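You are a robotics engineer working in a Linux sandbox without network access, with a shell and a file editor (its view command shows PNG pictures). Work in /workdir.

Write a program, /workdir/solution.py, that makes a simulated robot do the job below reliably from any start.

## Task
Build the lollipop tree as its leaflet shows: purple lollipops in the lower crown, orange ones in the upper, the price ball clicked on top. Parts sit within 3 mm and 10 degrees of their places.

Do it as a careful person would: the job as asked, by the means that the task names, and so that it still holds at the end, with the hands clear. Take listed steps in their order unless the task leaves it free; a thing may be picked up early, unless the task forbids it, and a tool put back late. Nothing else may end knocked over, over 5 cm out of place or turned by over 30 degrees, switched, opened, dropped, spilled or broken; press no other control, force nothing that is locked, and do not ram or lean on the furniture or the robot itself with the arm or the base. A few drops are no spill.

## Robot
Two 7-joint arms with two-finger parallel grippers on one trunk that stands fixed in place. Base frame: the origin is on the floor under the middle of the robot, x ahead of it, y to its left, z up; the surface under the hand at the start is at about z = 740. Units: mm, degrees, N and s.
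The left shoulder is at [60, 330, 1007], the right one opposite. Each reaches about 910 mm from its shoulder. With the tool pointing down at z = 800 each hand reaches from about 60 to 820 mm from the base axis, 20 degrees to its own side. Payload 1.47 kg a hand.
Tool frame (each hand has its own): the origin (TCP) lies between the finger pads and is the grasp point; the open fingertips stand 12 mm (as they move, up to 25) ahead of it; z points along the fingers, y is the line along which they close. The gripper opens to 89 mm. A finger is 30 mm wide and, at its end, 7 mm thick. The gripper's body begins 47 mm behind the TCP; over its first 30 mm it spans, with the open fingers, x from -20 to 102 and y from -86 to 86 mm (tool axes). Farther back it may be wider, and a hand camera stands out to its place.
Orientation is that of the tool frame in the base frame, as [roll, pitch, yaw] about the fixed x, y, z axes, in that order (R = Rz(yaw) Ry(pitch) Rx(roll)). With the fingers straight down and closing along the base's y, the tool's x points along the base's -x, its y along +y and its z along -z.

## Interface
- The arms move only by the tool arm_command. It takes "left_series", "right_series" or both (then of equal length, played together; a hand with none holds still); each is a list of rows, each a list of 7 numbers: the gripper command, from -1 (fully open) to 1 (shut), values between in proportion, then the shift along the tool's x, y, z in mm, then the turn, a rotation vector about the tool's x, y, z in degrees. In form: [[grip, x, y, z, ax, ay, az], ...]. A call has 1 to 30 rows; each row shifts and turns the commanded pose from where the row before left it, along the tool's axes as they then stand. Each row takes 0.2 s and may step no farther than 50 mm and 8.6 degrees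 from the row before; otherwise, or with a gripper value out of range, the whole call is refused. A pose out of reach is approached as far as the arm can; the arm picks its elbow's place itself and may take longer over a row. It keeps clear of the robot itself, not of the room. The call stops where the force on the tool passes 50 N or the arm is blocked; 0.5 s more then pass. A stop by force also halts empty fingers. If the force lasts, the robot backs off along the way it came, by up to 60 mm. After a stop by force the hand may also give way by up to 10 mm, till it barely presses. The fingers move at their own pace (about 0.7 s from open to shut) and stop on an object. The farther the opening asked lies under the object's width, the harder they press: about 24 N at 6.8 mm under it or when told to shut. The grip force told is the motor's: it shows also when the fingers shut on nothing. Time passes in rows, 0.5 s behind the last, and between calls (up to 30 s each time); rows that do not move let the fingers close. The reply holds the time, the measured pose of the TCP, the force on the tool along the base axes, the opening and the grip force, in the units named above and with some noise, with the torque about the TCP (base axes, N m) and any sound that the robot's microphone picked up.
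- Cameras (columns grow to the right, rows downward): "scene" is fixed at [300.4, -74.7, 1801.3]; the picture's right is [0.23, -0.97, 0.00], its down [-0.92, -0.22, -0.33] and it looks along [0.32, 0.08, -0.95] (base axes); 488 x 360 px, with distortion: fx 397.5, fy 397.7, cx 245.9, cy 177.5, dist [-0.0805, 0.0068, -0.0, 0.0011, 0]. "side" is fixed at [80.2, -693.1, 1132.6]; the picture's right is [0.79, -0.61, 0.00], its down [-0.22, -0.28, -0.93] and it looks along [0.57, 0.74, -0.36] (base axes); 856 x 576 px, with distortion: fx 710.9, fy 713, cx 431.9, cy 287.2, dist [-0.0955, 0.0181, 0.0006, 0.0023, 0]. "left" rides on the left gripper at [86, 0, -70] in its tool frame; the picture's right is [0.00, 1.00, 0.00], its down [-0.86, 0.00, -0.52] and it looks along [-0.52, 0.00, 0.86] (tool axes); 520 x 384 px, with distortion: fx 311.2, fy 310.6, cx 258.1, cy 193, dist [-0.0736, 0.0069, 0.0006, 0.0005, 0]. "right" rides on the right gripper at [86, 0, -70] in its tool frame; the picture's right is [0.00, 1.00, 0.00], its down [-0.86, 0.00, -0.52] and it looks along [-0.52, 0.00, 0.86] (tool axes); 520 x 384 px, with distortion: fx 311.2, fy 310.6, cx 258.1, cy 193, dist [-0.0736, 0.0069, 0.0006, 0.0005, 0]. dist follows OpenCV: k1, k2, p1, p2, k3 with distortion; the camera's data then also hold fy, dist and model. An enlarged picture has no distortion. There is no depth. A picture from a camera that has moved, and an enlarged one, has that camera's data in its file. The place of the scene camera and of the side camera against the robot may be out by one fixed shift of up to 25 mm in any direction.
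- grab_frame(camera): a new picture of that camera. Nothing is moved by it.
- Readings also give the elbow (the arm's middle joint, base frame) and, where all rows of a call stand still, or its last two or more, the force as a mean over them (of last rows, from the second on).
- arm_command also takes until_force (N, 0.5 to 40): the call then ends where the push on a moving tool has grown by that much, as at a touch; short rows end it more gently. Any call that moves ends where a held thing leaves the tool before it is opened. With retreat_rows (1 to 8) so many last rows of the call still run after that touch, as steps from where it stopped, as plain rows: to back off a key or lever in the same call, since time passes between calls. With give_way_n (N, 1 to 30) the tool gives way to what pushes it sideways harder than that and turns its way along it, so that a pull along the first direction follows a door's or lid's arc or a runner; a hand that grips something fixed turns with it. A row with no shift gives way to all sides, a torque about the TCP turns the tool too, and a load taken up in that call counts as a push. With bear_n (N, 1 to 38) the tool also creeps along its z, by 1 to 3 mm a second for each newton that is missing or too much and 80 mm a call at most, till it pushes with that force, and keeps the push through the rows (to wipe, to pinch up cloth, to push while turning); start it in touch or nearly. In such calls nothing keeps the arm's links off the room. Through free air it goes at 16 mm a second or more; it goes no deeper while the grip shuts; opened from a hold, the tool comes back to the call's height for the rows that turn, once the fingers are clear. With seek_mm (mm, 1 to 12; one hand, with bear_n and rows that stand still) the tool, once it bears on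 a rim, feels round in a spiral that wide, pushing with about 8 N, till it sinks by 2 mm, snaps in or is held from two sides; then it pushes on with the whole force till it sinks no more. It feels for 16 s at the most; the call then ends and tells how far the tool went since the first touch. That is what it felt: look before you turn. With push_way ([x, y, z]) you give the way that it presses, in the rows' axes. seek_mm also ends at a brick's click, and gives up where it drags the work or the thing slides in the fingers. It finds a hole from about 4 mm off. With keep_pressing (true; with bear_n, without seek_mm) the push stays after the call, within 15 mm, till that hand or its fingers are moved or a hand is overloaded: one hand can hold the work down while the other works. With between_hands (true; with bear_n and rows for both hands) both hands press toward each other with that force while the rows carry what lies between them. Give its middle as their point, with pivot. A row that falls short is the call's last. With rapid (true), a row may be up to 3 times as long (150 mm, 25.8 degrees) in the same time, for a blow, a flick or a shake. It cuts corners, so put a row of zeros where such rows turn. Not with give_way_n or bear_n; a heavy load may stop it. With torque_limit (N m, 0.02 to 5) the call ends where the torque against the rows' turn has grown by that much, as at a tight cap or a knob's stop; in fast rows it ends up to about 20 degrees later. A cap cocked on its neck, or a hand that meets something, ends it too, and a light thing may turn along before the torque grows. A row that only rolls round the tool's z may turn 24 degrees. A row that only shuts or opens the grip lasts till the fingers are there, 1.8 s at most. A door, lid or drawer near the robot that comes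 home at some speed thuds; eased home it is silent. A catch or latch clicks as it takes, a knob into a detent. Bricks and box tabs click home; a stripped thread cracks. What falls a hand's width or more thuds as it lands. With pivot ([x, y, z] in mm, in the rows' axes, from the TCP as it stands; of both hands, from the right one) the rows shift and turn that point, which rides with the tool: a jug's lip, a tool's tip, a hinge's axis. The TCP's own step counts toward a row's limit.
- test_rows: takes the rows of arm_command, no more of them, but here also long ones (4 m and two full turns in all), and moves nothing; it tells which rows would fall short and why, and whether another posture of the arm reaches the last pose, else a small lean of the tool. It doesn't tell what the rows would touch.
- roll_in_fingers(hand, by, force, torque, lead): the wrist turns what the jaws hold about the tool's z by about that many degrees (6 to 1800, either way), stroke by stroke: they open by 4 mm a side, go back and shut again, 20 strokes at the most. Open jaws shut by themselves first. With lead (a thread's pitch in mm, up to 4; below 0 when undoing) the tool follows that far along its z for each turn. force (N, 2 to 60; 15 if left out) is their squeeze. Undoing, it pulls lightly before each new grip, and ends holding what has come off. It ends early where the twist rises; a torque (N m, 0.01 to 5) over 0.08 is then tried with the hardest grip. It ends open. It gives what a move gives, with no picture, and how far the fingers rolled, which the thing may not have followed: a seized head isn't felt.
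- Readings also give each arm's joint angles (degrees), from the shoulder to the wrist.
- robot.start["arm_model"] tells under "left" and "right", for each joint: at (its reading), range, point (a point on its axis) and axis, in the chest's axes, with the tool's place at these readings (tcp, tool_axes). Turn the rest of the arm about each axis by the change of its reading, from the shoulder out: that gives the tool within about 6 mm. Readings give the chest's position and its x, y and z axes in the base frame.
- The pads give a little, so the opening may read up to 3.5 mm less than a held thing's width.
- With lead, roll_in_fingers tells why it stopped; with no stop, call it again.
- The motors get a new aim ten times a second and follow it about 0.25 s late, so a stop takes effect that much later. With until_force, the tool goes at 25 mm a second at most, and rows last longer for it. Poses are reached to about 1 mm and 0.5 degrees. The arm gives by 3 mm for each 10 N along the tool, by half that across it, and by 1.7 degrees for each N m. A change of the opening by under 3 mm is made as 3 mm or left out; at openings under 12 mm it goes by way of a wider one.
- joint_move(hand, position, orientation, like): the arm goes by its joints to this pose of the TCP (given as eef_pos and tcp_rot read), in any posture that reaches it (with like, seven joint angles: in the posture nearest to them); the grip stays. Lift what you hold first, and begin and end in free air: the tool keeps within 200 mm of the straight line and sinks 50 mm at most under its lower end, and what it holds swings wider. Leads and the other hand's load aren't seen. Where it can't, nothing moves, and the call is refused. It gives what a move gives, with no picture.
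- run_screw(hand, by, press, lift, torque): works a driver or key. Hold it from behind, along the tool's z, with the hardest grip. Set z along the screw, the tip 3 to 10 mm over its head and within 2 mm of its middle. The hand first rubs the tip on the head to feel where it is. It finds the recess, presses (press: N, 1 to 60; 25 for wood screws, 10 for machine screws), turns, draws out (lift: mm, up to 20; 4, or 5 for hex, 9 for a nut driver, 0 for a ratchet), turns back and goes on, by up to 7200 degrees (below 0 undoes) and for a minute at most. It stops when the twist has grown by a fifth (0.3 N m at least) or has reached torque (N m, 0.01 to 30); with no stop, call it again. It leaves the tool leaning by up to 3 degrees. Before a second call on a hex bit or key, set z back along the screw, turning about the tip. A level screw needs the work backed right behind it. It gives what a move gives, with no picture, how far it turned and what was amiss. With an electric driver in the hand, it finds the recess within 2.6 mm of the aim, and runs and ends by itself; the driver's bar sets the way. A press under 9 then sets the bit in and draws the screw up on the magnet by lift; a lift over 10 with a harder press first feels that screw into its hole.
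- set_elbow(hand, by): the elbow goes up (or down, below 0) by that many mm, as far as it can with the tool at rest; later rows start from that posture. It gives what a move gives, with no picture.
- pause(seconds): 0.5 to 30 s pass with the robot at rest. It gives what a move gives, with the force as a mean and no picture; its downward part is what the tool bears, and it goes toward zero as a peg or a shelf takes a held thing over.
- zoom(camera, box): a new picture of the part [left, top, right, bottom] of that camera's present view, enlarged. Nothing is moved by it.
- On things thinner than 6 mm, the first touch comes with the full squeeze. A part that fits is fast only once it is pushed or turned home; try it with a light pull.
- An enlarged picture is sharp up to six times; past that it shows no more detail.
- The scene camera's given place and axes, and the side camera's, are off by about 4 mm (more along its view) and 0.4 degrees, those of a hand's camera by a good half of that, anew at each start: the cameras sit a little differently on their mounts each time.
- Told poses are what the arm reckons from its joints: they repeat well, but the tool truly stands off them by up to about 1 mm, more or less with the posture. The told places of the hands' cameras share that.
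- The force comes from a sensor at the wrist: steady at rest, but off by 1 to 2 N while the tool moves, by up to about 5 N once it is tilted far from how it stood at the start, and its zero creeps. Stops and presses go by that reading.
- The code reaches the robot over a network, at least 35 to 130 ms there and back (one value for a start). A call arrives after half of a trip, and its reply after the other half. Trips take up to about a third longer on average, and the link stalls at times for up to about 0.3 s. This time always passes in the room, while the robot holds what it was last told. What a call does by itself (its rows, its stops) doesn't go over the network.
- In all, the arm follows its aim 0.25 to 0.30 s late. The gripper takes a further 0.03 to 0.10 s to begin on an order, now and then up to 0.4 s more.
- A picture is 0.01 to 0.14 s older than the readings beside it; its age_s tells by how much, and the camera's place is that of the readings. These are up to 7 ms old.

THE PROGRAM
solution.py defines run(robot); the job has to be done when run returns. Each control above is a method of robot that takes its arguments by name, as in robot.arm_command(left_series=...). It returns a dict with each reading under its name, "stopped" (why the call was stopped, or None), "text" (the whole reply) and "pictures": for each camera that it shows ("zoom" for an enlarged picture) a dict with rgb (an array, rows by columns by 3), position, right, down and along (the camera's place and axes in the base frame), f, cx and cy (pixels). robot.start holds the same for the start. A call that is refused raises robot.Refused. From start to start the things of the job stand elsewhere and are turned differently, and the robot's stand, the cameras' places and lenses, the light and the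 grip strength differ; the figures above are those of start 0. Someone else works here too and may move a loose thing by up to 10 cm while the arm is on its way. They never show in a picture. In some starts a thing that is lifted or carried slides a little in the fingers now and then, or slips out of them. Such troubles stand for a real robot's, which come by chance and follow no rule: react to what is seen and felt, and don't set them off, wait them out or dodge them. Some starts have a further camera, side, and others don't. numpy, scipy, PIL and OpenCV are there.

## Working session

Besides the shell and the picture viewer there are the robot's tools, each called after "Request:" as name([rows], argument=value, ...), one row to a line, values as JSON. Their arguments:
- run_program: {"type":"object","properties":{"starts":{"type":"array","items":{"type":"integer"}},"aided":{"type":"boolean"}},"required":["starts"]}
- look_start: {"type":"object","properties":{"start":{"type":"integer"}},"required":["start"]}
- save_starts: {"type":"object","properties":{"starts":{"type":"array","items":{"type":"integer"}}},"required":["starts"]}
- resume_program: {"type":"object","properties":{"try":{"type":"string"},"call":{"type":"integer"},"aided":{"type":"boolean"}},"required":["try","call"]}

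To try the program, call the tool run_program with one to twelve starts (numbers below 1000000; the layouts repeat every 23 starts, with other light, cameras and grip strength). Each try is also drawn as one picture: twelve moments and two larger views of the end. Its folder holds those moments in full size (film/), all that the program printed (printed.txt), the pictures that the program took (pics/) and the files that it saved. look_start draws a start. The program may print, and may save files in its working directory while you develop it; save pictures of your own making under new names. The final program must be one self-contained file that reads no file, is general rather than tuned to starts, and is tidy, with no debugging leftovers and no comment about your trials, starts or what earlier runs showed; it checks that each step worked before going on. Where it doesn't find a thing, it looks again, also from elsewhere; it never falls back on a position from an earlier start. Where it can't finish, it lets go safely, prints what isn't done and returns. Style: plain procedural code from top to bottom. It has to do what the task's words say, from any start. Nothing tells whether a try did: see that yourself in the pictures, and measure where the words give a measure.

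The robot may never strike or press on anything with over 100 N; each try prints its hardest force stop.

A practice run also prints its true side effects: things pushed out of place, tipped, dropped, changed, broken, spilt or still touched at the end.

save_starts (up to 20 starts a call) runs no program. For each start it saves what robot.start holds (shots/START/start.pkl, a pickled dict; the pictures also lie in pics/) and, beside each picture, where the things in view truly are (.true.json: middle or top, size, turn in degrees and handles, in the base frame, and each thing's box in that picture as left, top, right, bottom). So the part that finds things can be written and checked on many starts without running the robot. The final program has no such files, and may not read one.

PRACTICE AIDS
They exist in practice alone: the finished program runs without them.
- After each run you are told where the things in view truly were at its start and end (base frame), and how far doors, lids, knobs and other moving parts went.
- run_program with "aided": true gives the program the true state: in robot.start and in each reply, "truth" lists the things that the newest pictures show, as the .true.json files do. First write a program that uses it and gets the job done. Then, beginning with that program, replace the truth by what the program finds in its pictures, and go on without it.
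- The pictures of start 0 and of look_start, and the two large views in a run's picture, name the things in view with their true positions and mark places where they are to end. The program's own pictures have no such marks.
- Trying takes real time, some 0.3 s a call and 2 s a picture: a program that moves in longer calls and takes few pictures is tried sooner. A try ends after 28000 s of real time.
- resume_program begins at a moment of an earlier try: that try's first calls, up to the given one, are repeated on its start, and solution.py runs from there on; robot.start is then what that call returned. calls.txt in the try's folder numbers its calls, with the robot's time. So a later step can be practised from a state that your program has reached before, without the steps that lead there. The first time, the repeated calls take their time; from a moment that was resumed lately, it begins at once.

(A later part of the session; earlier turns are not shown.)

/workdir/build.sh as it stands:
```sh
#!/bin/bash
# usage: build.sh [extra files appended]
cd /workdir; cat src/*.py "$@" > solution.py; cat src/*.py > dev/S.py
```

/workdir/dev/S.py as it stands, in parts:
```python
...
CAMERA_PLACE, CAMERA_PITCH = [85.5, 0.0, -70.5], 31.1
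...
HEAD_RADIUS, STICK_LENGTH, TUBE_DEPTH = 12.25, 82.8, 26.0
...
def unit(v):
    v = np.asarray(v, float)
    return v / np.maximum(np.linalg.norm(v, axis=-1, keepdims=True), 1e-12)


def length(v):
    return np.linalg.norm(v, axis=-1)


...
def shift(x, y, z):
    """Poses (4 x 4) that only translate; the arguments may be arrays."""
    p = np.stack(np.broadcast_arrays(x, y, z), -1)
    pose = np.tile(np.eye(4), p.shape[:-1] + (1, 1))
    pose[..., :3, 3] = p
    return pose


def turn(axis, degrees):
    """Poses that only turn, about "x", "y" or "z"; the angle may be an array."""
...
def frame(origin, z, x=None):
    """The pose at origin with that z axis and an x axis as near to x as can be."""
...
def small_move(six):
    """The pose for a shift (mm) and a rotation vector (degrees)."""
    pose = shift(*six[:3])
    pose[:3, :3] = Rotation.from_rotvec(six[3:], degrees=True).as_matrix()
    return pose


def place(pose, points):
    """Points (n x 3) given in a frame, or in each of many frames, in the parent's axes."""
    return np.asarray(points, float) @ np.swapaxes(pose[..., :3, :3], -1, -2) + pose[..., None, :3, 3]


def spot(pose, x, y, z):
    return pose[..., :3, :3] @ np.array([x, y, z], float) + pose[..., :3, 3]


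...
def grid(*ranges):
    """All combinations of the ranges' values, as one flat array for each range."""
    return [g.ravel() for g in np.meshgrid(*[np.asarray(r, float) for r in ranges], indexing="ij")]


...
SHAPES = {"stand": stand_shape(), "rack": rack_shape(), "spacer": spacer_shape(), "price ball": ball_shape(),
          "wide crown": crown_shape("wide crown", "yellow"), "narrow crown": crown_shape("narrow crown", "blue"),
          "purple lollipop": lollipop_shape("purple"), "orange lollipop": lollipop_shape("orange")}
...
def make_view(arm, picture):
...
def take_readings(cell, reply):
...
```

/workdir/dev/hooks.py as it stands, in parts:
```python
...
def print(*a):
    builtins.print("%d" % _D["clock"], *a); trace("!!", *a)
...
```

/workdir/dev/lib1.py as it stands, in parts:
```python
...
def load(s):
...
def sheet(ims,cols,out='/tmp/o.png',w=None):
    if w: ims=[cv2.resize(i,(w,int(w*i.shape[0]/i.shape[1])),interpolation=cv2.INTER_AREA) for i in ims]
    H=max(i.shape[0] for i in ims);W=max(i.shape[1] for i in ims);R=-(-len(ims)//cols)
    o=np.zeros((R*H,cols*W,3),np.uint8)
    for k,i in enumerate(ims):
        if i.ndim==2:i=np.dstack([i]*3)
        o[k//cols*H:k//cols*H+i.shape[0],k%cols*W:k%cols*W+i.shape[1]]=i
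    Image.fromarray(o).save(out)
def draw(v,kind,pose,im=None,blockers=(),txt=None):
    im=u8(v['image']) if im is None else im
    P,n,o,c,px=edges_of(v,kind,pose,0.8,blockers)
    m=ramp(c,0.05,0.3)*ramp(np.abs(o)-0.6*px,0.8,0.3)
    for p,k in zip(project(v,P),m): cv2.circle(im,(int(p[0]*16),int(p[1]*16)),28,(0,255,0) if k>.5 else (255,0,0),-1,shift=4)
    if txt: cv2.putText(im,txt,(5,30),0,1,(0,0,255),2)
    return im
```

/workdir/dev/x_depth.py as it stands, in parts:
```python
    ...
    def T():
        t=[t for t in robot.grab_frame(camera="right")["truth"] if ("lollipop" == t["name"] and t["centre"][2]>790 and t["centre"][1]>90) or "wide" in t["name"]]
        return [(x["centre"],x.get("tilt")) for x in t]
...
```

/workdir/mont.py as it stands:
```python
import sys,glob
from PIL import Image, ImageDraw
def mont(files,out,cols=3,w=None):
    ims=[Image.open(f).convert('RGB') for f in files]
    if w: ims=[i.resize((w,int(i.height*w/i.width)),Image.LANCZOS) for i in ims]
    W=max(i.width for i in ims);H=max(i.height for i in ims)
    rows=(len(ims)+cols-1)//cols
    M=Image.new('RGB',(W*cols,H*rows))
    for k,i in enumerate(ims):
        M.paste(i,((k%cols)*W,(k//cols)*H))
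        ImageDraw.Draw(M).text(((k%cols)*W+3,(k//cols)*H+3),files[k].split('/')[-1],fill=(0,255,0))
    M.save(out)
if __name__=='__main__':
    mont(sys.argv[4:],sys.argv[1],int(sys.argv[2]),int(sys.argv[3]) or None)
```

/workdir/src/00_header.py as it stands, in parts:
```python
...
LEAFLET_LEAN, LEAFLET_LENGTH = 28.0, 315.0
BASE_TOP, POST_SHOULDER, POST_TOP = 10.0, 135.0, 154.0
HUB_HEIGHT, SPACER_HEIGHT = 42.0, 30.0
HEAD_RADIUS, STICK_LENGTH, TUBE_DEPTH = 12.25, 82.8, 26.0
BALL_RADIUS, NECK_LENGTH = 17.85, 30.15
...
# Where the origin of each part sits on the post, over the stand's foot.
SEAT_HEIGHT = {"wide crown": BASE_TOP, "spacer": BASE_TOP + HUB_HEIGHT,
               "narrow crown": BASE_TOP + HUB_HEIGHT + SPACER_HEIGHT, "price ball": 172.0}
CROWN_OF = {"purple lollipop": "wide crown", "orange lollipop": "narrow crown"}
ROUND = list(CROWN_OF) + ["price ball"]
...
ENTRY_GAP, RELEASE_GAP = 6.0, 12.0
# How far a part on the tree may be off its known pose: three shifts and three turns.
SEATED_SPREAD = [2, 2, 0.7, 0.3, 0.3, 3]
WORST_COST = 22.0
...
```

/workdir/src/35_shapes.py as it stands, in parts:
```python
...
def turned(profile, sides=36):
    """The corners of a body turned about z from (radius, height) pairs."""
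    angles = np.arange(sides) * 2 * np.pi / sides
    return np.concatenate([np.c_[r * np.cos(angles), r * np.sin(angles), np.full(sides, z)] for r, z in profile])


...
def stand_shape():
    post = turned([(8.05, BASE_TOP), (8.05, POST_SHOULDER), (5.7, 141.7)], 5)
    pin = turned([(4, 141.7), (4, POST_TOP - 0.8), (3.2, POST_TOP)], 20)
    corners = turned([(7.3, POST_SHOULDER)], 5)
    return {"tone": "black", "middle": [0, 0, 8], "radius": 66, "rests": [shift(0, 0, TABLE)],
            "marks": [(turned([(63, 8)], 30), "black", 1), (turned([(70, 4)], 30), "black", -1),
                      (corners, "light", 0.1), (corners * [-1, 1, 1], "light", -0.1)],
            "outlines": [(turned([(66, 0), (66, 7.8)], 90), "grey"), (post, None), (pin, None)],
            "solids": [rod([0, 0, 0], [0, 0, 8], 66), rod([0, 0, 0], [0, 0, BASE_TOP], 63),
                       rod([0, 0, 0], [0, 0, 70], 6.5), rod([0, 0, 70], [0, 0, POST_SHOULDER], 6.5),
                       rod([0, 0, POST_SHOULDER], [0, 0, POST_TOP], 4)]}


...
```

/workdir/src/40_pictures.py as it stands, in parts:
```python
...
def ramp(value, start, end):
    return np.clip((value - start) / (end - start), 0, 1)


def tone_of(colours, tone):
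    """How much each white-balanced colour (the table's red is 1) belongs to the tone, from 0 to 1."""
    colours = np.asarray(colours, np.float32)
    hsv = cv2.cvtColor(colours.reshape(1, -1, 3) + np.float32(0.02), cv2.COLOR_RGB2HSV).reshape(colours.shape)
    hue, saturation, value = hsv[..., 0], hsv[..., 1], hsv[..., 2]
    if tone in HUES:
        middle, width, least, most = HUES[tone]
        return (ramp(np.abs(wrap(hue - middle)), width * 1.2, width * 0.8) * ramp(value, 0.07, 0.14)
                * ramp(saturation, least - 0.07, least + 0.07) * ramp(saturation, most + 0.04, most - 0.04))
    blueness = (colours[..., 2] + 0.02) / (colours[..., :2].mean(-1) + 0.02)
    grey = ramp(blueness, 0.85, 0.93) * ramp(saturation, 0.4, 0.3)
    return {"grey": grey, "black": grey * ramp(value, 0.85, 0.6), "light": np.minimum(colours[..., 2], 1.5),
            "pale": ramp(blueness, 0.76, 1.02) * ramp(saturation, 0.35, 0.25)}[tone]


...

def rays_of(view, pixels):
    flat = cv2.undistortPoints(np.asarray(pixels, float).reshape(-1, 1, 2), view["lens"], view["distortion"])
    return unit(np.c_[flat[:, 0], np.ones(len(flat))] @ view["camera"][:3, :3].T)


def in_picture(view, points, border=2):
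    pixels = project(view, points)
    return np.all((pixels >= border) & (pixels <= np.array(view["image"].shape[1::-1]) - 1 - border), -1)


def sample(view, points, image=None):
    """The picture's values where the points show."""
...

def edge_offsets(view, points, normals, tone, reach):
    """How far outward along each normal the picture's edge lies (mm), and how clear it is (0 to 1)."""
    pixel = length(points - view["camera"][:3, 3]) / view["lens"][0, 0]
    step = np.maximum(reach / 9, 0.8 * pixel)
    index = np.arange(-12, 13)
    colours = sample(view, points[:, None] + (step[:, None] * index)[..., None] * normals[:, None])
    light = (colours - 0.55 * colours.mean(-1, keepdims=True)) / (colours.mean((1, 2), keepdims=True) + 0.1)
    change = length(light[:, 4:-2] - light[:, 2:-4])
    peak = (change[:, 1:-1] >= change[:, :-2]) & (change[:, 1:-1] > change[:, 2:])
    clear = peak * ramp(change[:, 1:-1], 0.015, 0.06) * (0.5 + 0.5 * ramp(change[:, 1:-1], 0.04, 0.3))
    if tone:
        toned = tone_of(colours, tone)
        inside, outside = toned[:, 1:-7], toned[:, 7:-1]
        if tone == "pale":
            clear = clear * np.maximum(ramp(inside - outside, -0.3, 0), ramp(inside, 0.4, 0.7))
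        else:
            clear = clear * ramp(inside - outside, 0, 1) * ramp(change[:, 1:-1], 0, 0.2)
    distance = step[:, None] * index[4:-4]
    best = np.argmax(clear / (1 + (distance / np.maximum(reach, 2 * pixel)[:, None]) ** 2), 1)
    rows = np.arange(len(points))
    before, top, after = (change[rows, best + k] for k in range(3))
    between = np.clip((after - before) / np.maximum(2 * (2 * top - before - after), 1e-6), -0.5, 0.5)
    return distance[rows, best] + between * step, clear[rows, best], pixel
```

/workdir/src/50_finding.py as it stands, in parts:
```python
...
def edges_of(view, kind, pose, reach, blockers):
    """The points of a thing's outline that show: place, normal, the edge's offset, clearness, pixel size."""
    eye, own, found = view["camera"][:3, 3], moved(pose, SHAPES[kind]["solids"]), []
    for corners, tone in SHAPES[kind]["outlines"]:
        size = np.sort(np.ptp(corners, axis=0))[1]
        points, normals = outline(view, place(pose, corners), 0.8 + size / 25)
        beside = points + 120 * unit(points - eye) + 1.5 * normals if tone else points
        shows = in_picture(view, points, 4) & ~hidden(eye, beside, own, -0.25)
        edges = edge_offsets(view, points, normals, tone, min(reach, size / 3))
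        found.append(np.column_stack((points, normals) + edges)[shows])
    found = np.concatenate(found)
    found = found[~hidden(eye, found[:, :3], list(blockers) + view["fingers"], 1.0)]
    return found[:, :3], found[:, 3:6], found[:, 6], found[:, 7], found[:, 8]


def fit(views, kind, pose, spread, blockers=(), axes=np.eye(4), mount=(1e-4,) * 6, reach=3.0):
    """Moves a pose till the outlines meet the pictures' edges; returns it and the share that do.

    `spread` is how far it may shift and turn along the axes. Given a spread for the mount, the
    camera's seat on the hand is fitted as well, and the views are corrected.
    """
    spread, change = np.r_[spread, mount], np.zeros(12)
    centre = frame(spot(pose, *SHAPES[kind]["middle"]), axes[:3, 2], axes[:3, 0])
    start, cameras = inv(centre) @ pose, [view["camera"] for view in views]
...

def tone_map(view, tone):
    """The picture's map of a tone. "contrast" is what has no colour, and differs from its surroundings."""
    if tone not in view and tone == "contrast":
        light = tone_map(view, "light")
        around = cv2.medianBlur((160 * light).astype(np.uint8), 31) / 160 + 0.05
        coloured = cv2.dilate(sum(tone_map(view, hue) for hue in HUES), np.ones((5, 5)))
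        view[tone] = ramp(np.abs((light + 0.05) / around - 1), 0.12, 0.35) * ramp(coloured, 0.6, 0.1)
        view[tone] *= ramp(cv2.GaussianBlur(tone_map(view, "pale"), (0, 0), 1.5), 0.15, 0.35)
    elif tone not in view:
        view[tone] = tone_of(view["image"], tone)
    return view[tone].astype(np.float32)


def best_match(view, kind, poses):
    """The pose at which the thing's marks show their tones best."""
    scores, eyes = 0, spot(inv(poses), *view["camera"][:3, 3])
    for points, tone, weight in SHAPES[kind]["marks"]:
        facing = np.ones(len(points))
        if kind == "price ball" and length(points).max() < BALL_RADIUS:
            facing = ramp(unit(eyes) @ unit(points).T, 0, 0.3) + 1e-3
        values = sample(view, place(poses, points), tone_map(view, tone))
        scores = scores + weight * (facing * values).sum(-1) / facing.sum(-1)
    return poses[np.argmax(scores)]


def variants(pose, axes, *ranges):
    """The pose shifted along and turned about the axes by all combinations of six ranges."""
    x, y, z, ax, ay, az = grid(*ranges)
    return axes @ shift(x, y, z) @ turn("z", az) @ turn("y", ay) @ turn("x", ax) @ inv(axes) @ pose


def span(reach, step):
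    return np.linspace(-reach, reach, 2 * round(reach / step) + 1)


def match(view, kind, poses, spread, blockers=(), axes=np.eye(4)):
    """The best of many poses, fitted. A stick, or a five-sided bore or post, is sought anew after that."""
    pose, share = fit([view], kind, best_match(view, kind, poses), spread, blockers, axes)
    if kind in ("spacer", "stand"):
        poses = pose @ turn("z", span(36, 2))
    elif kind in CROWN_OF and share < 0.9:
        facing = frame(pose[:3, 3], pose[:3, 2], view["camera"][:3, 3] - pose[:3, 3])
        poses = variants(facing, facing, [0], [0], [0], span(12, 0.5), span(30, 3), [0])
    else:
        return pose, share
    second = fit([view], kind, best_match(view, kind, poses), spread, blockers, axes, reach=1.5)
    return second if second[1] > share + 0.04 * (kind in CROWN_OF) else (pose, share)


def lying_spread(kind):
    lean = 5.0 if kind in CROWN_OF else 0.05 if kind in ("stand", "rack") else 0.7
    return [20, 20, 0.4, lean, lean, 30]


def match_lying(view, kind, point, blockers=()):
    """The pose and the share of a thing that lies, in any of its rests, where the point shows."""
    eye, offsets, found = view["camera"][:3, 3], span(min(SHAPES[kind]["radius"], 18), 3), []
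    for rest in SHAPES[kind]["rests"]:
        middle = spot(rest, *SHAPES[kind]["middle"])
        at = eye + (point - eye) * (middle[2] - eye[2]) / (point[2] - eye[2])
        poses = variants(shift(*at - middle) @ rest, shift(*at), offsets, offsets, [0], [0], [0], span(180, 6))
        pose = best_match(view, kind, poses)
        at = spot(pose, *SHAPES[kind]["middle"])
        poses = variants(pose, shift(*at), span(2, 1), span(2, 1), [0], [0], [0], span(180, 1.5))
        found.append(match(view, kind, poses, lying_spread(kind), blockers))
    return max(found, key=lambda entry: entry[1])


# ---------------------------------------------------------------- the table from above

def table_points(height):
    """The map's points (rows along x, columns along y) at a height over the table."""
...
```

```bash
cd /workdir && cat runs/009_start2/pics/502_zoom.json | head -c 500; echo; ls runs/009_start2/pics | wc -l; ls runs/009_start2/pics | sed 's/[0-9]*_//' | sort | uniq -c; grep -c zoom runs/009_start2/calls.txt; grep -c grab runs/009_start2/calls.txt; du -sh runs/009_start2; python3 -c "
from PIL import Image; print(Image.open('/workdir/runs/009_start2/pics/502_zoom.png').size)"; grep -v anchor runs/009_start2/trace.txt | head -36 | cut -c1-110
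```

```text
{"position": [685.0, 170.1, 934.1], "right": [0.9873, -0.0821, -0.1362], "down": [0.0147, -0.8054, 0.5925], "along": [-0.1582, -0.5869, -0.794], "f": 343.3, "cx": 306.1, "cy": 232.9, "age_s": 0.03}
438
     38 left.json
     38 left.png
     13 right.json
     13 right.png
      1 scene.json
      1 scene.png
      1 side.json
      1 side.png
    166 zoom.json
    166 zoom.png
166
49
77M	runs/009_start2
(520, 385)
58/56 PLAN wide crown l c1.6 at [673 219] w30/42 a48 sk-0 o[27. 34.] roll-0
66/59 confirm wide crown 0.83 [-0.5 0.3 -0.2] #1
66/59 pick l c1.0 at [672 219] w30/42 a48 sk-0 o[27. 34.] roll-0
79/65 hold 0.86 [-0.1 0.0 0.3] 0.53 #2
79/65 seat 0.13 [6.4 37.0 5.9 72.6 38.8 93.0 60.0]
82/68 hold 0.87 [0.3 0.3 -0.4] 0.23 #3
82/70  sight 0.86 [0.1 -0.5 0.6] 0.62 0.56 #6 #7
84/73  sight 0.87 [0.4 0.6 -0.2] 0.20 0.18 #10 #11
84/73  miss [1.0 -0.0 149.2] 1.03
96/76   < arm_command stopped in row 18 (left hand): the force on the tool changed by as much as was asked; th
96/76  pushed [0.0 -0.9 10.1] [0.0 0.2 -0.2]
96/78  sight 0.76 [-0.2 0.5 -0.3] 0.03 0.13 #14 #15
96/78  seen [0.5 -0.7 9.8]
101/82  TRUTH [578.0 63.0 781.0] 0 off in seat axes [3.5 -2.7 10.0]
101/82 PLAN spacer l c3.5 at [432 336] w25/37 a-36 sk0 o[-16.  29.] roll-0
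107/86 confirm spacer 0.94 [0.2 -0.1 0.1] #16
107/86 pick l c2.7 at [433 336] w25/37 a-36 sk-0 o[-16.  29.] roll-0
119/92 hold 0.94 [-1.6 -0.0 0.6] 1.64 #17
119/92 seat 2.18 [53.0 17.9 -14.4 102.3 -38.5 60.1 102.0]
120/94 hold 0.97 [-0.6 0.7 -0.7] 1.11 #18
120/96  sight 0.94 [-0.1 -0.0 0.1] 0.08 0.31 #21 #22
122/99  sight 0.93 [0.4 0.0 -0.3] 0.87 0.14 #25 #26
122/99  miss [0.0 0.0 108.0] 0.32
129/101   < arm_command stopped in row 24 (left hand): the force on the tool changed by as much as was asked; 
129/101  pushed [0.3 -0.2 61.5] [1.2 -0.9 -4.7]
129/103  sight 0.89 [-0.2 -0.2 1.6] 1.17 0.33 #29 #30
129/103  seen [0.1 0.0 63.1]
133/107  TRUTH [575.0 60.0 817.0] 0 off in seat axes [0.5 0.3 10.0]
133/107 PLAN narrow crown l c0.9 at [409  54] w12/24 a-4 sk-0 o[-34.  34.] roll-0
139/110 confirm narrow crown 0.79 [-0.7 -0.3 -0.1] #31
139/110 pick l c1.4 at [408  54] w12/24 a-4 sk-0 o[-34.  34.] roll0
150/116 hold 0.32 [-0.3 0.2 -0.4] 0.03 #32
150/117 hold 0.32 [-0.3 0.2 -0.4] 0.03 #33
150/118 hold 0.32 [-0.3 0.2 -0.4] 0.03 #34
150/118 seat 0.01 [31.8 21.6 -3.2 88.9 5.5 70.2 -99.0]
155/121 hold 0.44 [-0.5 0.1 -0.4] 0.29 #35
```

```bash
cd /workdir
python3 - <<'E'
import re
p='src/00_header.py'; s=open(p).read()
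s=s.replace("BASE_TOP, POST_SHOULDER, POST_TOP = 10.0, 135.0, 154.0","BASE_TOP, POST_FOOT, POST_SHOULDER, POST_TOP = 10.0, 20.0, 135.0, 154.0")
s=s.replace('''{"wide crown": BASE_TOP, "spacer": BASE_TOP + HUB_HEIGHT,
               "narrow crown": BASE_TOP + HUB_HEIGHT''','''{"wide crown": POST_FOOT, "spacer": POST_FOOT + HUB_HEIGHT,
               "narrow crown": POST_FOOT + HUB_HEIGHT''')
open(p,'w').write(s)
p='src/35_shapes.py'; s=open(p).read()
s=s.replace("turned([(8.05, BASE_TOP),","turned([(8.05, POST_FOOT),")
open(p,'w').write(s)
E
./build.sh
cat > dev/t20.py <<'E'
import sys,json; sys.path.insert(0,'/workdir/dev')
from lib1 import *
R='/workdir/runs/009_start2/'
cell=pickle.load(open(R+'dbg/cell202.pkl','rb'))
st=pickle.load(open('/workdir/shots/2/start.pkl','rb'))
c2={'arms':{h:{} for h in('left','right')}};take_readings(c2,st)
M={}
for h in c2['arms']:
    p=st['pictures'][h];T=np.eye(4);T[:3]=np.c_[p["right"], p["down"], p["along"], p["position"]];M[h]=inv(c2['arms'][h]['tool'])@T
zc=[int(l.split()[0]) for l in open(R+'calls.txt') if 'zoom' in l]
zf=dict(zip(zc,sorted(glob.glob(R+'pics/*_zoom.json'))))
def view(call,h,op=23.5):
    p=json.load(open(zf[call]));p['rgb']=np.array(Image.open(zf[call][:-4]+'png').convert('RGB'))
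    a=dict(cell['arms'][h]);T=np.eye(4);T[:3]=np.c_[p["right"], p["down"], p["along"], p["position"]]
    a['tool']=T@inv(M[h]);a['opening']=op
    return make_view(a,p),a['tool']
if __name__=='__main__':
    import matplotlib; matplotlib.use('Agg'); import matplotlib.pyplot as plt
E
python3 -c "import matplotlib" ; d=runs/009_start2/dbg; python3 mont.py /tmp/o.png 3 520 $d/5.jpg $d/12.jpg $d/13.jpg $d/14.jpg $d/29.jpg $d/30.jpg
```

```text
Traceback (most recent call last):
  File "<string>", line 1, in <module>
    import matplotlib
ModuleNotFoundError: No module named 'matplotlib'
```

View /tmp/o.png

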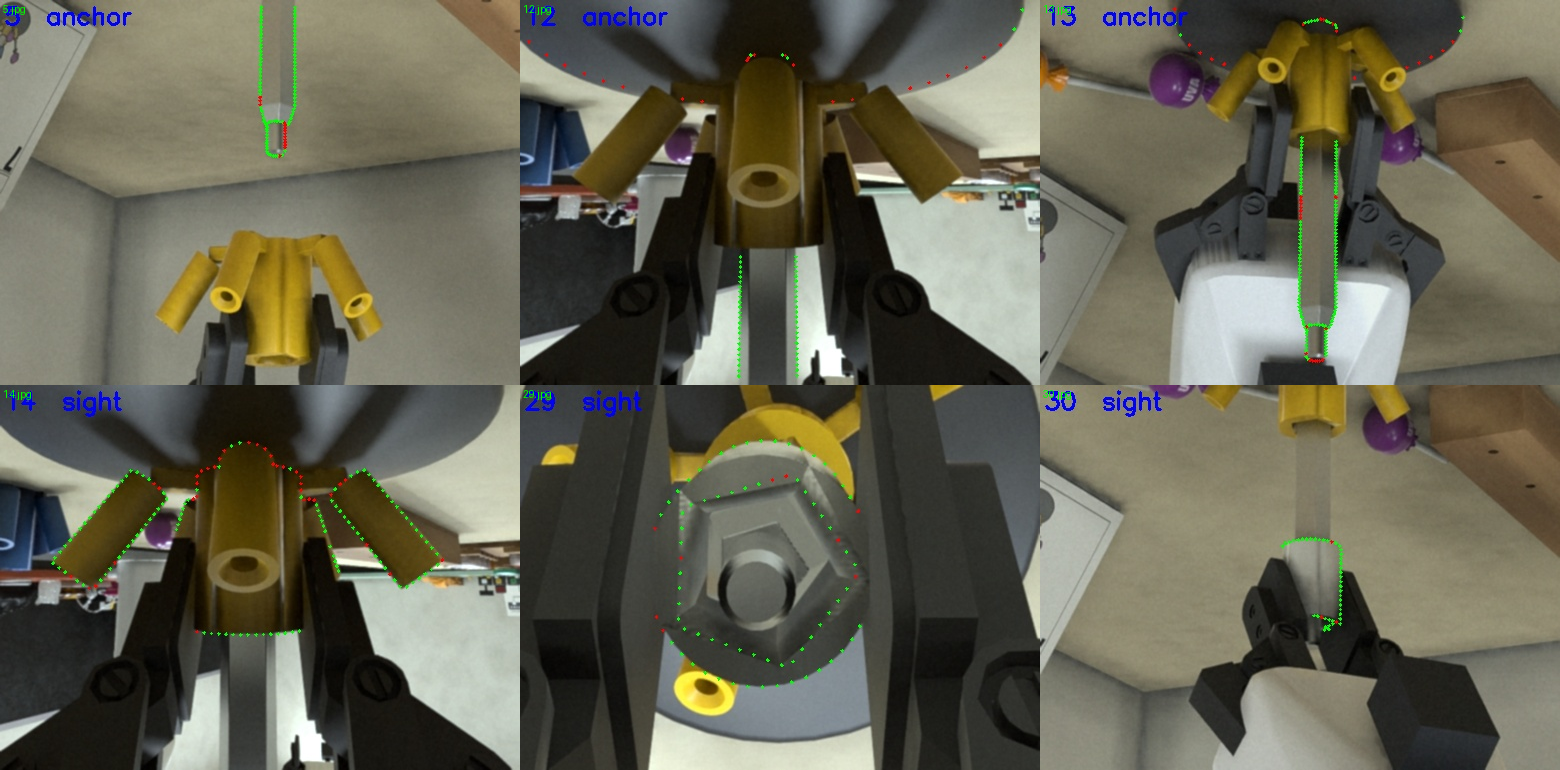

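```bash
cd /workdir && python3 - <<'E'
p='src/40_pictures.py'; s=open(p).read()
a=s.index("def edge_offsets"); 
s=s[:a]+'''def edge_offsets(view, points, normals, tone, reach, rim):
    """How far outward along each normal the picture's edge lies (mm), and how clear it is (0 to 1).

    The tone has to show inside the edge, but may be washed out over the width of the rim.
    """
    pixel = length(points - view["camera"][:3, 3]) / view["lens"][0, 0]
    step = np.maximum(reach / 15, 0.8 * pixel)
    distance = step[:, None] * np.arange(-19, 20)
    lines = points[:, None] + distance[..., None] * normals[:, None]
    colours, distance = sample(view, lines), distance[:, 4:-4]
    light = (colours - 0.55 * colours.mean(-1, keepdims=True)) / (colours.mean((1, 2), keepdims=True) + 0.1)
    change = length(light[:, 4:-2] - light[:, 2:-4])
    peak = (change[:, 1:-1] >= change[:, :-2]) & (change[:, 1:-1] > change[:, 2:])
    peak &= np.abs(distance) < np.maximum(reach, 6.5 * pixel)[:, None]
    clear = peak * ramp(change[:, 1:-1], 0.015, 0.06) * (0.5 + 0.5 * ramp(change[:, 1:-1], 0.04, 0.3))
    if tone:
        toned = tone_of(colours, tone)
        inside, outside = toned[:, 1:-7], toned[:, 7:-1]
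        if tone == "pale":
            clear = clear * np.maximum(ramp(inside - outside, -0.3, 0), ramp(inside, 0.4, 0.7))
        else:
            deeper = tone_of(sample(view, lines[:, 4:-4] - rim * normals[:, None]), tone)
            clear = clear * ramp(np.maximum(inside, deeper) - outside, 0, 1) * ramp(change[:, 1:-1], 0, 0.2)
    best = np.argmax(clear / (1 + (distance / np.maximum(reach, 2 * pixel)[:, None]) ** 2), 1)
    rows = np.arange(len(points))
    before, top, after = (change[rows, best + k] for k in range(3))
    between = np.clip((after - before) / np.maximum(2 * (2 * top - before - after), 1e-6), -0.5, 0.5)
    return distance[rows, best] + between * step, clear[rows, best], pixel
'''
a=s.index("def rays_of"); b=s.index("def in_picture")
s=s[:a]+s[b:]
open(p,'w').write(s)
p='src/50_finding.py'; s=open(p).read()
s=s.replace("edge_offsets(view, points, normals, tone, min(reach, size / 3))","edge_offsets(view, points, normals, tone, min(reach, size / 3), size / 6 * (size < 40))")
open(p,'w').write(s)
E
./build.sh
sed -i '/^if __name__/,$d' dev/t20.py
cat > dev/t21.py <<'E'
from t20 import *
sets=[('left',-68,8,[212,216,218,221]),('left',-68,8,[239,241,242,243,245,255,265]),('left',-68,8,[288,291,292,295,305,315]),('left',60,-8,[338,341,342,345,365]),('right',-68,8,[394,397,398,410,422,424,426])]
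rng=np.random.default_rng(0);ims=[]
k='purple lollipop'
for h,a,o,calls in sets:
    hold=shift(o,0,17)@turn('y',a)@turn('x',180); ref=None
    for c in calls:
        v,tool=view(c,h)
        if ref is None:
            p,s=match(v,k,(tool@hold)[None],[3,.7,3,2,3,2],axes=tool);p,s=match(v,k,p[None],[3,.7,3,2,3,2],axes=tool);ref=inv(tool)@p
        out=[]
        for i in range(7):
            d=rng.normal(size=3)*[1.5,.3,1.5]*(i>0)
            p,s=match(v,k,(tool@shift(*d)@ref)[None],[3,.7,3,2,3,2],axes=tool);H=inv(tool)@p
            ray=unit(ref[:3,3]-CAMERA_PLACE); tip=(inv(ref)@H@[0,0,-82.8,1])[:2]
            out.append("%.2f/%.1f/%.1f"%(s,(H[:3,3]-ref[:3,3])@ray,length(tip)))
            if i==0 and c in (212,241,341,397,422,424): ims.append(draw(v,k,p,txt=str(c)))
        print(c,*out)
sheet(ims,3)
E
cd dev && python3 t21.py
```

```text
212 0.93/-0.0/0.0 0.93/0.0/0.0 0.91/-0.2/0.0 0.93/0.1/0.0 0.90/-0.3/3.0 0.93/0.0/0.0 0.92/-0.1/0.0
216 0.92/-2.4/42.6 0.93/-2.4/42.6 0.93/-2.4/42.1 0.93/-2.3/42.6 0.51/-0.6/0.9 0.92/-2.3/42.6 0.93/-2.4/42.6
218 0.83/1.0/0.2 0.92/-2.1/42.9 0.83/0.9/0.2 0.92/-2.1/42.9 0.92/-2.1/42.9 0.84/0.9/0.2 0.92/-2.1/42.9
221 0.88/0.9/0.2 0.88/0.9/0.2 0.88/1.1/0.2 0.88/1.0/0.2 0.89/1.1/0.2 0.89/0.9/0.2 0.88/0.8/0.2
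239 0.99/-0.0/0.0 1.00/0.0/0.0 0.99/-0.0/0.0 1.00/0.1/0.0 1.00/-0.2/0.0 0.98/0.2/0.0 1.00/0.0/0.0
241 0.79/-0.1/0.8 0.79/0.0/0.8 0.79/-0.0/1.1 0.79/0.0/1.0 0.79/-0.1/0.2 0.80/-0.2/0.8 0.78/-0.0/0.9
242 0.82/0.1/0.2 0.81/0.3/0.2 0.80/-0.0/0.2 0.80/0.1/0.2 0.81/0.4/0.2 0.81/0.1/0.2 0.79/-0.3/0.2Traceback (most recent call last):
  File "/workdir/dev/t21.py", line 8, in <module>
    v,tool=view(c,h)
           ~~~~^^^^^
  File "/workdir/dev/t20.py", line 13, in view
    p=json.load(open(zf[call]));p['rgb']=np.array(Image.open(zf[call][:-4]+'png').convert('RGB'))
                     ~~^^^^^^
KeyError: 243
```

```bash
cd /workdir && python3 - <<'E'
p='src/50_finding.py'; s=open(p).read()
a=s.index("def fit(views"); b=s.index("def tone_map")
s=s[:a]+'''def meeting(view, kind, pose, blockers=()):
    """For each point of a thing's outline that shows, how well the picture has an edge there (0 to 1)."""
    _, _, offsets, clear, pixel = edges_of(view, kind, pose, 0.8, blockers)
    return ramp(clear, 0.05, 0.3) * ramp(np.abs(offsets) - 0.6 * pixel, 0.8, 0.3)


def evidence(views, kind, pose, blockers=()):
    """What speaks for a pose: the outline points that meet an edge, less those that don't."""
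    return sum(np.sum(meeting(view, kind, pose, blockers) - 0.3) for view in views)


def fit(views, kind, pose, spread, blockers=(), axes=np.eye(4), mount=(1e-4,) * 6, reach=3.0, pivot=None, pool=min):
    """Moves a pose till the outlines meet the pictures' edges; returns it and the share that do.

    `spread` is how far it may shift and turn along the axes. Given a spread for the mount, the
    camera's seat on the hand is fitted as well, and the views are corrected.
    """
    spread, change = np.r_[spread, mount], np.zeros(12)
    centre = frame(spot(pose, *(pivot or SHAPES[kind]["middle"])), axes[:3, 2], axes[:3, 0])
    start, cameras = inv(centre) @ pose, [view["camera"] for view in views]
    for reach in np.maximum(reach * np.array([1, 0.7, 0.45, 0.3, 0.2, 0.1]), 0.8):
        rows, misses, weights = [], [], []
        for view in views:
            points, normals, offsets, clear, pixel = edges_of(view, kind, pose, reach, blockers)
            levers = [(normals, centre, centre @ small_move(change[:6])), (-normals, view["camera"], view["camera"])]
            rows.append(np.hstack([np.c_[n @ on[:3, :3], np.radians(np.cross(points - at[:3, 3], n) @ on[:3, :3])]
                                   for n, on, at in levers]))
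            misses.append(offsets + rows[-1] @ change)
            weights.append(clear / (0.3 + 0.7 * pixel) ** 2)
        rows, misses, weights = map(np.concatenate, (rows, misses, weights))
        for scale in reach * np.array([1.0, 0.6, 0.4, 0.3]):
            trusted = rows.T * weights / (1 + ((rows @ change - misses) / scale) ** 2) ** 2
            prior = np.diag(1 / (spread ** 2 + change ** 2 / 6))
            change = np.linalg.solve(trusted @ rows + prior, trusted @ misses)
        pose = centre @ small_move(change[:6]) @ start
        for view, camera in zip(views, cameras):
            view["camera"] = camera @ small_move(change[6:])
    meets = [meeting(view, kind, pose, blockers) for view in views]
    return pose, pool(points.sum() / max(len(points), 30) for points in meets)


'''+s[b:]
a=s.index("def best_match"); b=s.index("def variants")
s=s[:a]+'''def best_match(views, kind, poses):
    """The pose at which the thing's marks show their tones best."""
    scores = 0
    for view in views:
        eyes = spot(inv(poses), *view["camera"][:3, 3])
        for points, tone, weight in SHAPES[kind]["marks"]:
            facing = np.ones(len(points))
            if kind == "price ball" and length(points).max() < BALL_RADIUS:
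                facing = ramp(unit(eyes) @ unit(points).T, 0, 0.3) + 1e-3
            values = sample(view, place(poses, points), tone_map(view, tone))
            scores = scores + weight * (facing * values).sum(-1) / facing.sum(-1)
    return poses[np.argmax(scores)]


'''+s[b:]
a=s.index("def match(view"); b=s.index("def lying_spread")
s=s[:a]+'''def match(view, kind, poses, spread, blockers=(), axes=np.eye(4)):
    """The best of many poses, fitted. A stick, or a five-sided bore or post, is sought anew after that."""
    pose, share = fit([view], kind, best_match([view], kind, poses), spread, blockers, axes)
    if kind in ("spacer", "stand"):
        poses = pose @ turn("z", span(36, 2))
    elif kind in CROWN_OF and share < 0.9:
        facing = frame(pose[:3, 3], pose[:3, 2], view["camera"][:3, 3] - pose[:3, 3])
        poses = variants(facing, facing, [0], [0], [0], span(12, 0.5), span(30, 3), [0])
    else:
        return pose, share
    second = fit([view], kind, best_match([view], kind, poses), spread, blockers, axes, reach=1.5)
    gain = evidence([view], kind, second[0], blockers) - evidence([view], kind, pose, blockers)
    return second if gain > 4 * (kind in CROWN_OF) else (pose, share)


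'''+s[b:]
s=s.replace("pose = best_match(view, kind, poses)","pose = best_match([view], kind, poses)")
s=s.replace('''

# ---------------------------------------------------------------- the table from above''','''

def match_held(view, kind, pose, tool, slide):
    """The pose and the share of a part in the fingers, where it may have slid that far and swung."""
    if kind in ROUND:
        pose = frame(pose[:3, 3], pose[:3, 2], view["camera"][:3, 3] - pose[:3, 3])
    slides, swings = span(slide, 2), span(5 * slide, 3)
    poses = variants(pose, tool @ shift(0, 0, 17), slides, [0], slides, [0], swings, span(slide, 3))
    first = match(view, kind, poses, HELD_SPREAD, axes=tool)
    if kind not in CROWN_OF:
        return first
    hinge = frame(first[0][:3, 3], tool[:3, 2], tool[:3, 0])
    swings = span(14 + 2 * slide, 2)
    poses = variants(first[0], hinge, [0], [0], [0], [0], swings, [0])
    swung = poses[np.argmax([evidence([view], kind, one) for one in poses] - np.abs(swings) / 3)]
    second = fit([view], kind, swung, HELD_SPREAD, axes=tool)
    return second if evidence([view], kind, second[0]) > evidence([view], kind, first[0]) + 2 else first


# ---------------------------------------------------------------- the table from above''')
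open(p,'w').write(s)
p='src/00_header.py'; s=open(p).read()
s=s.replace('''# How far a part on the tree may be off its known pose: three shifts and three turns.
SEATED_SPREAD = [2, 2, 0.7, 0.3, 0.3, 3]''','''# How far a part on the tree, or in the fingers, may be off its known pose: three shifts and three turns.
SEATED_SPREAD, HELD_SPREAD = [2, 2, 0.7, 0.3, 0.3, 3], [2, 0.7, 2, 1.5, 1.5, 1.5]''')
s=s.replace("12.25, 82.8, 26.0","12.25, 82.8, 25.7")
open(p,'w').write(s)
E
./build.sh
cat > dev/t21.py <<'E'
from t20 import *
sets=[('left',-68,8,[212,216,218,221]),('left',-68,8,[239,241,242,245,255,265]),('left',-68,8,[288,291,292,295,305,315]),('left',60,-8,[338,341,342,345,365]),('right',-68,8,[394,397,398,410,422,423,426])]
rng=np.random.default_rng(0);ims=[]
k='purple lollipop';t0=time.time();n=0
for h,a,o,calls in sets:
    hold=shift(o,0,17)@turn('y',a)@turn('x',180); ref=None
    for c in calls:
        v,tool=view(c,h)
        if ref is None:
            p,s=match_held(v,k,tool@hold,tool,0);p,s=match_held(v,k,p,tool,0);ref=inv(tool)@p
        out=[]
        for i in range(7):
            d=rng.normal(size=3)*[1.5,.3,1.5]*(i>0);sw=rng.normal()*5*(i>3)
            P=shift(*d)@shift(*ref[:3,3])@turn('y',sw)@shift(*-ref[:3,3])@ref
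            p,s=match_held(v,k,tool@P,tool,0);H=inv(tool)@p;n+=1
            ray=unit(ref[:3,3]-CAMERA_PLACE); tip=(inv(ref)@H@[0,0,-82.8,1])[:2]
            out.append("%.2f/%.1f/%.1f"%(s,(H[:3,3]-ref[:3,3])@ray,length(tip)))
            if i==0 and c in (216,241,341,345,422,426): ims.append(draw(v,k,p,txt=str(c)))
        print(c,*out)
sheet(ims,3);print((time.time()-t0)/n)
E
cd dev && python3 t21.py
```

```text
212 0.93/-0.0/0.0 0.92/0.3/0.1 0.93/-0.0/0.0 0.93/-0.0/0.0 0.93/-0.1/0.0 0.91/-0.3/0.1 0.92/0.0/0.1
216 0.79/1.3/10.4 0.80/1.3/10.4 0.79/1.4/10.4 0.81/1.4/10.3 0.84/0.4/0.3 0.74/1.5/15.2 0.84/0.3/0.3
218 0.82/0.9/0.2 0.81/1.2/0.2 0.99/-2.3/39.3 0.82/0.9/0.2 0.76/2.0/23.4 0.83/0.5/0.2 0.74/2.0/27.4
221 0.90/1.2/3.5 0.90/1.2/3.5 0.88/1.3/6.9 0.90/1.1/3.5 0.87/1.3/7.1 0.90/1.1/3.5 0.87/1.4/6.9
239 0.99/-0.1/0.0 0.98/-0.1/0.0 0.99/-0.2/0.0 0.99/-0.3/0.1 1.00/-0.2/0.0 0.99/-0.2/0.0 1.00/-0.2/0.1
241 0.77/0.1/0.8 0.78/-0.4/0.9 0.77/0.1/0.8 0.77/0.2/0.8 0.77/0.2/0.8 0.77/-0.1/0.9 0.69/0.3/10.5
242 0.79/0.3/0.2 0.79/0.3/0.2 0.78/0.2/0.3 0.79/0.6/0.2 0.79/0.1/0.3 0.76/0.4/2.0 0.79/-0.2/1.6
245 0.75/-0.0/0.2 0.75/-0.1/3.0 0.75/-0.1/0.2 0.75/0.2/3.1 0.76/-0.0/0.2 0.76/-0.6/0.3 0.81/-0.6/6.9
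255 0.79/-0.1/0.6 0.77/-0.1/0.6 0.76/-0.6/0.7 0.75/-0.0/4.2 0.77/0.0/2.5 0.77/-0.1/2.5 0.78/0.0/0.6
265 0.76/0.4/3.7 0.76/0.4/3.7 0.69/0.6/6.3 0.70/0.6/6.3 0.73/0.9/4.3 0.69/0.6/6.3 0.75/-0.1/3.7
288 0.98/-0.1/0.0 0.97/0.1/0.0 0.99/-0.2/0.0 0.99/-0.4/0.1 0.98/-0.1/0.0 0.97/0.2/0.0 0.97/0.0/0.0
291 0.77/-0.5/0.3 0.77/-0.5/0.3 0.76/-0.5/1.5 0.76/-0.8/1.5 0.76/-0.5/1.7 0.70/-0.0/11.1 0.75/-0.4/1.6
292 0.77/-0.3/0.2 0.77/0.3/0.1 0.75/-0.3/1.3 0.78/-1.3/0.4 0.76/0.2/1.3 0.78/-0.7/0.1 0.73/0.5/2.8
295 0.75/-0.7/2.7 0.77/-0.3/0.3 0.77/-0.9/0.4 0.76/-0.7/0.4 0.75/-0.5/0.3 0.75/-0.6/2.7 0.75/-0.1/2.7
305 0.83/1.3/2.0 0.53/-2.7/3.9 0.81/1.0/2.1 0.84/1.2/2.0 0.78/1.6/4.1 0.82/1.2/2.0 0.83/1.6/2.9
315 0.52/-0.8/2.6 0.50/-3.2/3.2 0.52/-0.1/2.4 0.51/-1.9/2.9 0.73/2.8/5.6 0.52/-0.9/4.7 0.49/-2.4/3.0
338 0.85/-0.4/0.4 0.84/-1.0/0.3 0.85/-0.0/0.3 0.85/-0.3/0.2 0.85/-1.4/0.9 0.84/-2.9/2.8 0.85/-1.1/1.1
341 0.58/-0.5/0.4 0.58/-0.9/1.0 0.58/-0.4/0.4 0.57/-1.2/1.0 0.68/-0.2/51.5 0.57/-0.5/2.8 0.57/-2.6/2.1Traceback (most recent call last):
  File "/workdir/dev/t21.py", line 8, in <module>
    v,tool=view(c,h)
           ~~~~^^^^^
  File "/workdir/dev/t20.py", line 13, in view
    p=json.load(open(zf[call]));p['rgb']=np.array(Image.open(zf[call][:-4]+'png').convert('RGB'))
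                     ~~^^^^^^
KeyError: 342
```

```bash
cd /workdir && python3 - <<'E'
p='src/40_pictures.py'; s=open(p).read()
s=s.replace('''        if tone == "pale":
            clear = clear * np.maximum(ramp(inside - outside, -0.3, 0), ramp(inside, 0.4, 0.7))
        else:
            deeper = tone_of(sample(view, lines[:, 4:-4] - rim * normals[:, None]), tone)
            clear = clear * ramp(np.maximum(inside, deeper) - outside, 0, 1) * ramp(change[:, 1:-1], 0, 0.2)
''','''        deeper = sample(view, lines[:, 4:-4] - rim * normals[:, None])
        if tone == "pale":
            clear *= np.maximum(ramp(inside - outside, -0.3, 0), ramp(inside, 0.4, 0.7)) * tone_of(deeper, "dull")
        else:
            clear *= ramp(np.maximum(inside, tone_of(deeper, tone)) - outside, 0, 1) * ramp(change[:, 1:-1], 0, 0.2)
''')
s=s.replace('''ramp(saturation, 0.35, 0.25)}[tone]''','''ramp(saturation, 0.35, 0.25), "dull": ramp(saturation, 0.5, 0.38)}[tone]''')
open(p,'w').write(s)
p='src/50_finding.py'; s=open(p).read()
s=s.replace("size / 6 * (size < 40))","(1 + size / 8) * (size < 40))")
open(p,'w').write(s)
E
./build.sh
cat > dev/t22.py <<'E'
from t20 import *
sets=[('left',-68,8,[212,216,221]),('left',-68,8,[239,241,245,265]),('left',-68,8,[288,305,315]),('left',60,-8,[338,341,345,365]),('right',-68,8,[394,397,410,422,426])]
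k='purple lollipop';ims=[]
for h,a,o,calls in sets:
    hold=shift(o,0,17)@turn('y',a)@turn('x',180); ref=None
    for c in calls:
        v,tool=view(c,h)
        if ref is None:
            p,s=match_held(v,k,tool@hold,tool,0);p,s=match_held(v,k,p,tool,0);ref=inv(tool)@p
        pose=tool@ref;eye=v['camera'][:3,3];tip=spot(pose,0,0,-STICK_LENGTH)
        F=frame(tip,tip-eye,-pose[:3,2]);al=np.arange(-15,15,.1)
        pts=place(F,np.transpose(grid(al,np.arange(-4,4,.1),[0]))).reshape(len(al),-1,3)
        im=np.ascontiguousarray(u8(sample(v,pts)).transpose(1,0,2))
        col=sample(v,pts[:,30:51]).reshape(len(al),3,7,3).mean(2)
        light=(col-.55*col.mean(-1,keepdims=True))
        ch=length(light[10:]-light[:-10]).mean(1)/(col[5:-5].mean((1,2))+.1)
        g=np.zeros((70,300,3),np.uint8);g[70-10]=80;g[70-20]=80;g[:,150]=80
        cv2.polylines(g,[np.c_[np.arange(5,295),69-np.minimum(ch*200,69)].astype(np.int32)],False,(255,255,0))
        cv2.putText(g,str(c),(2,14),0,.5,(0,255,0))
        ims.append(np.r_[im,g])
sheet(ims,4)
E
cd dev && python3 t22.py
```

```text
(no output)
```

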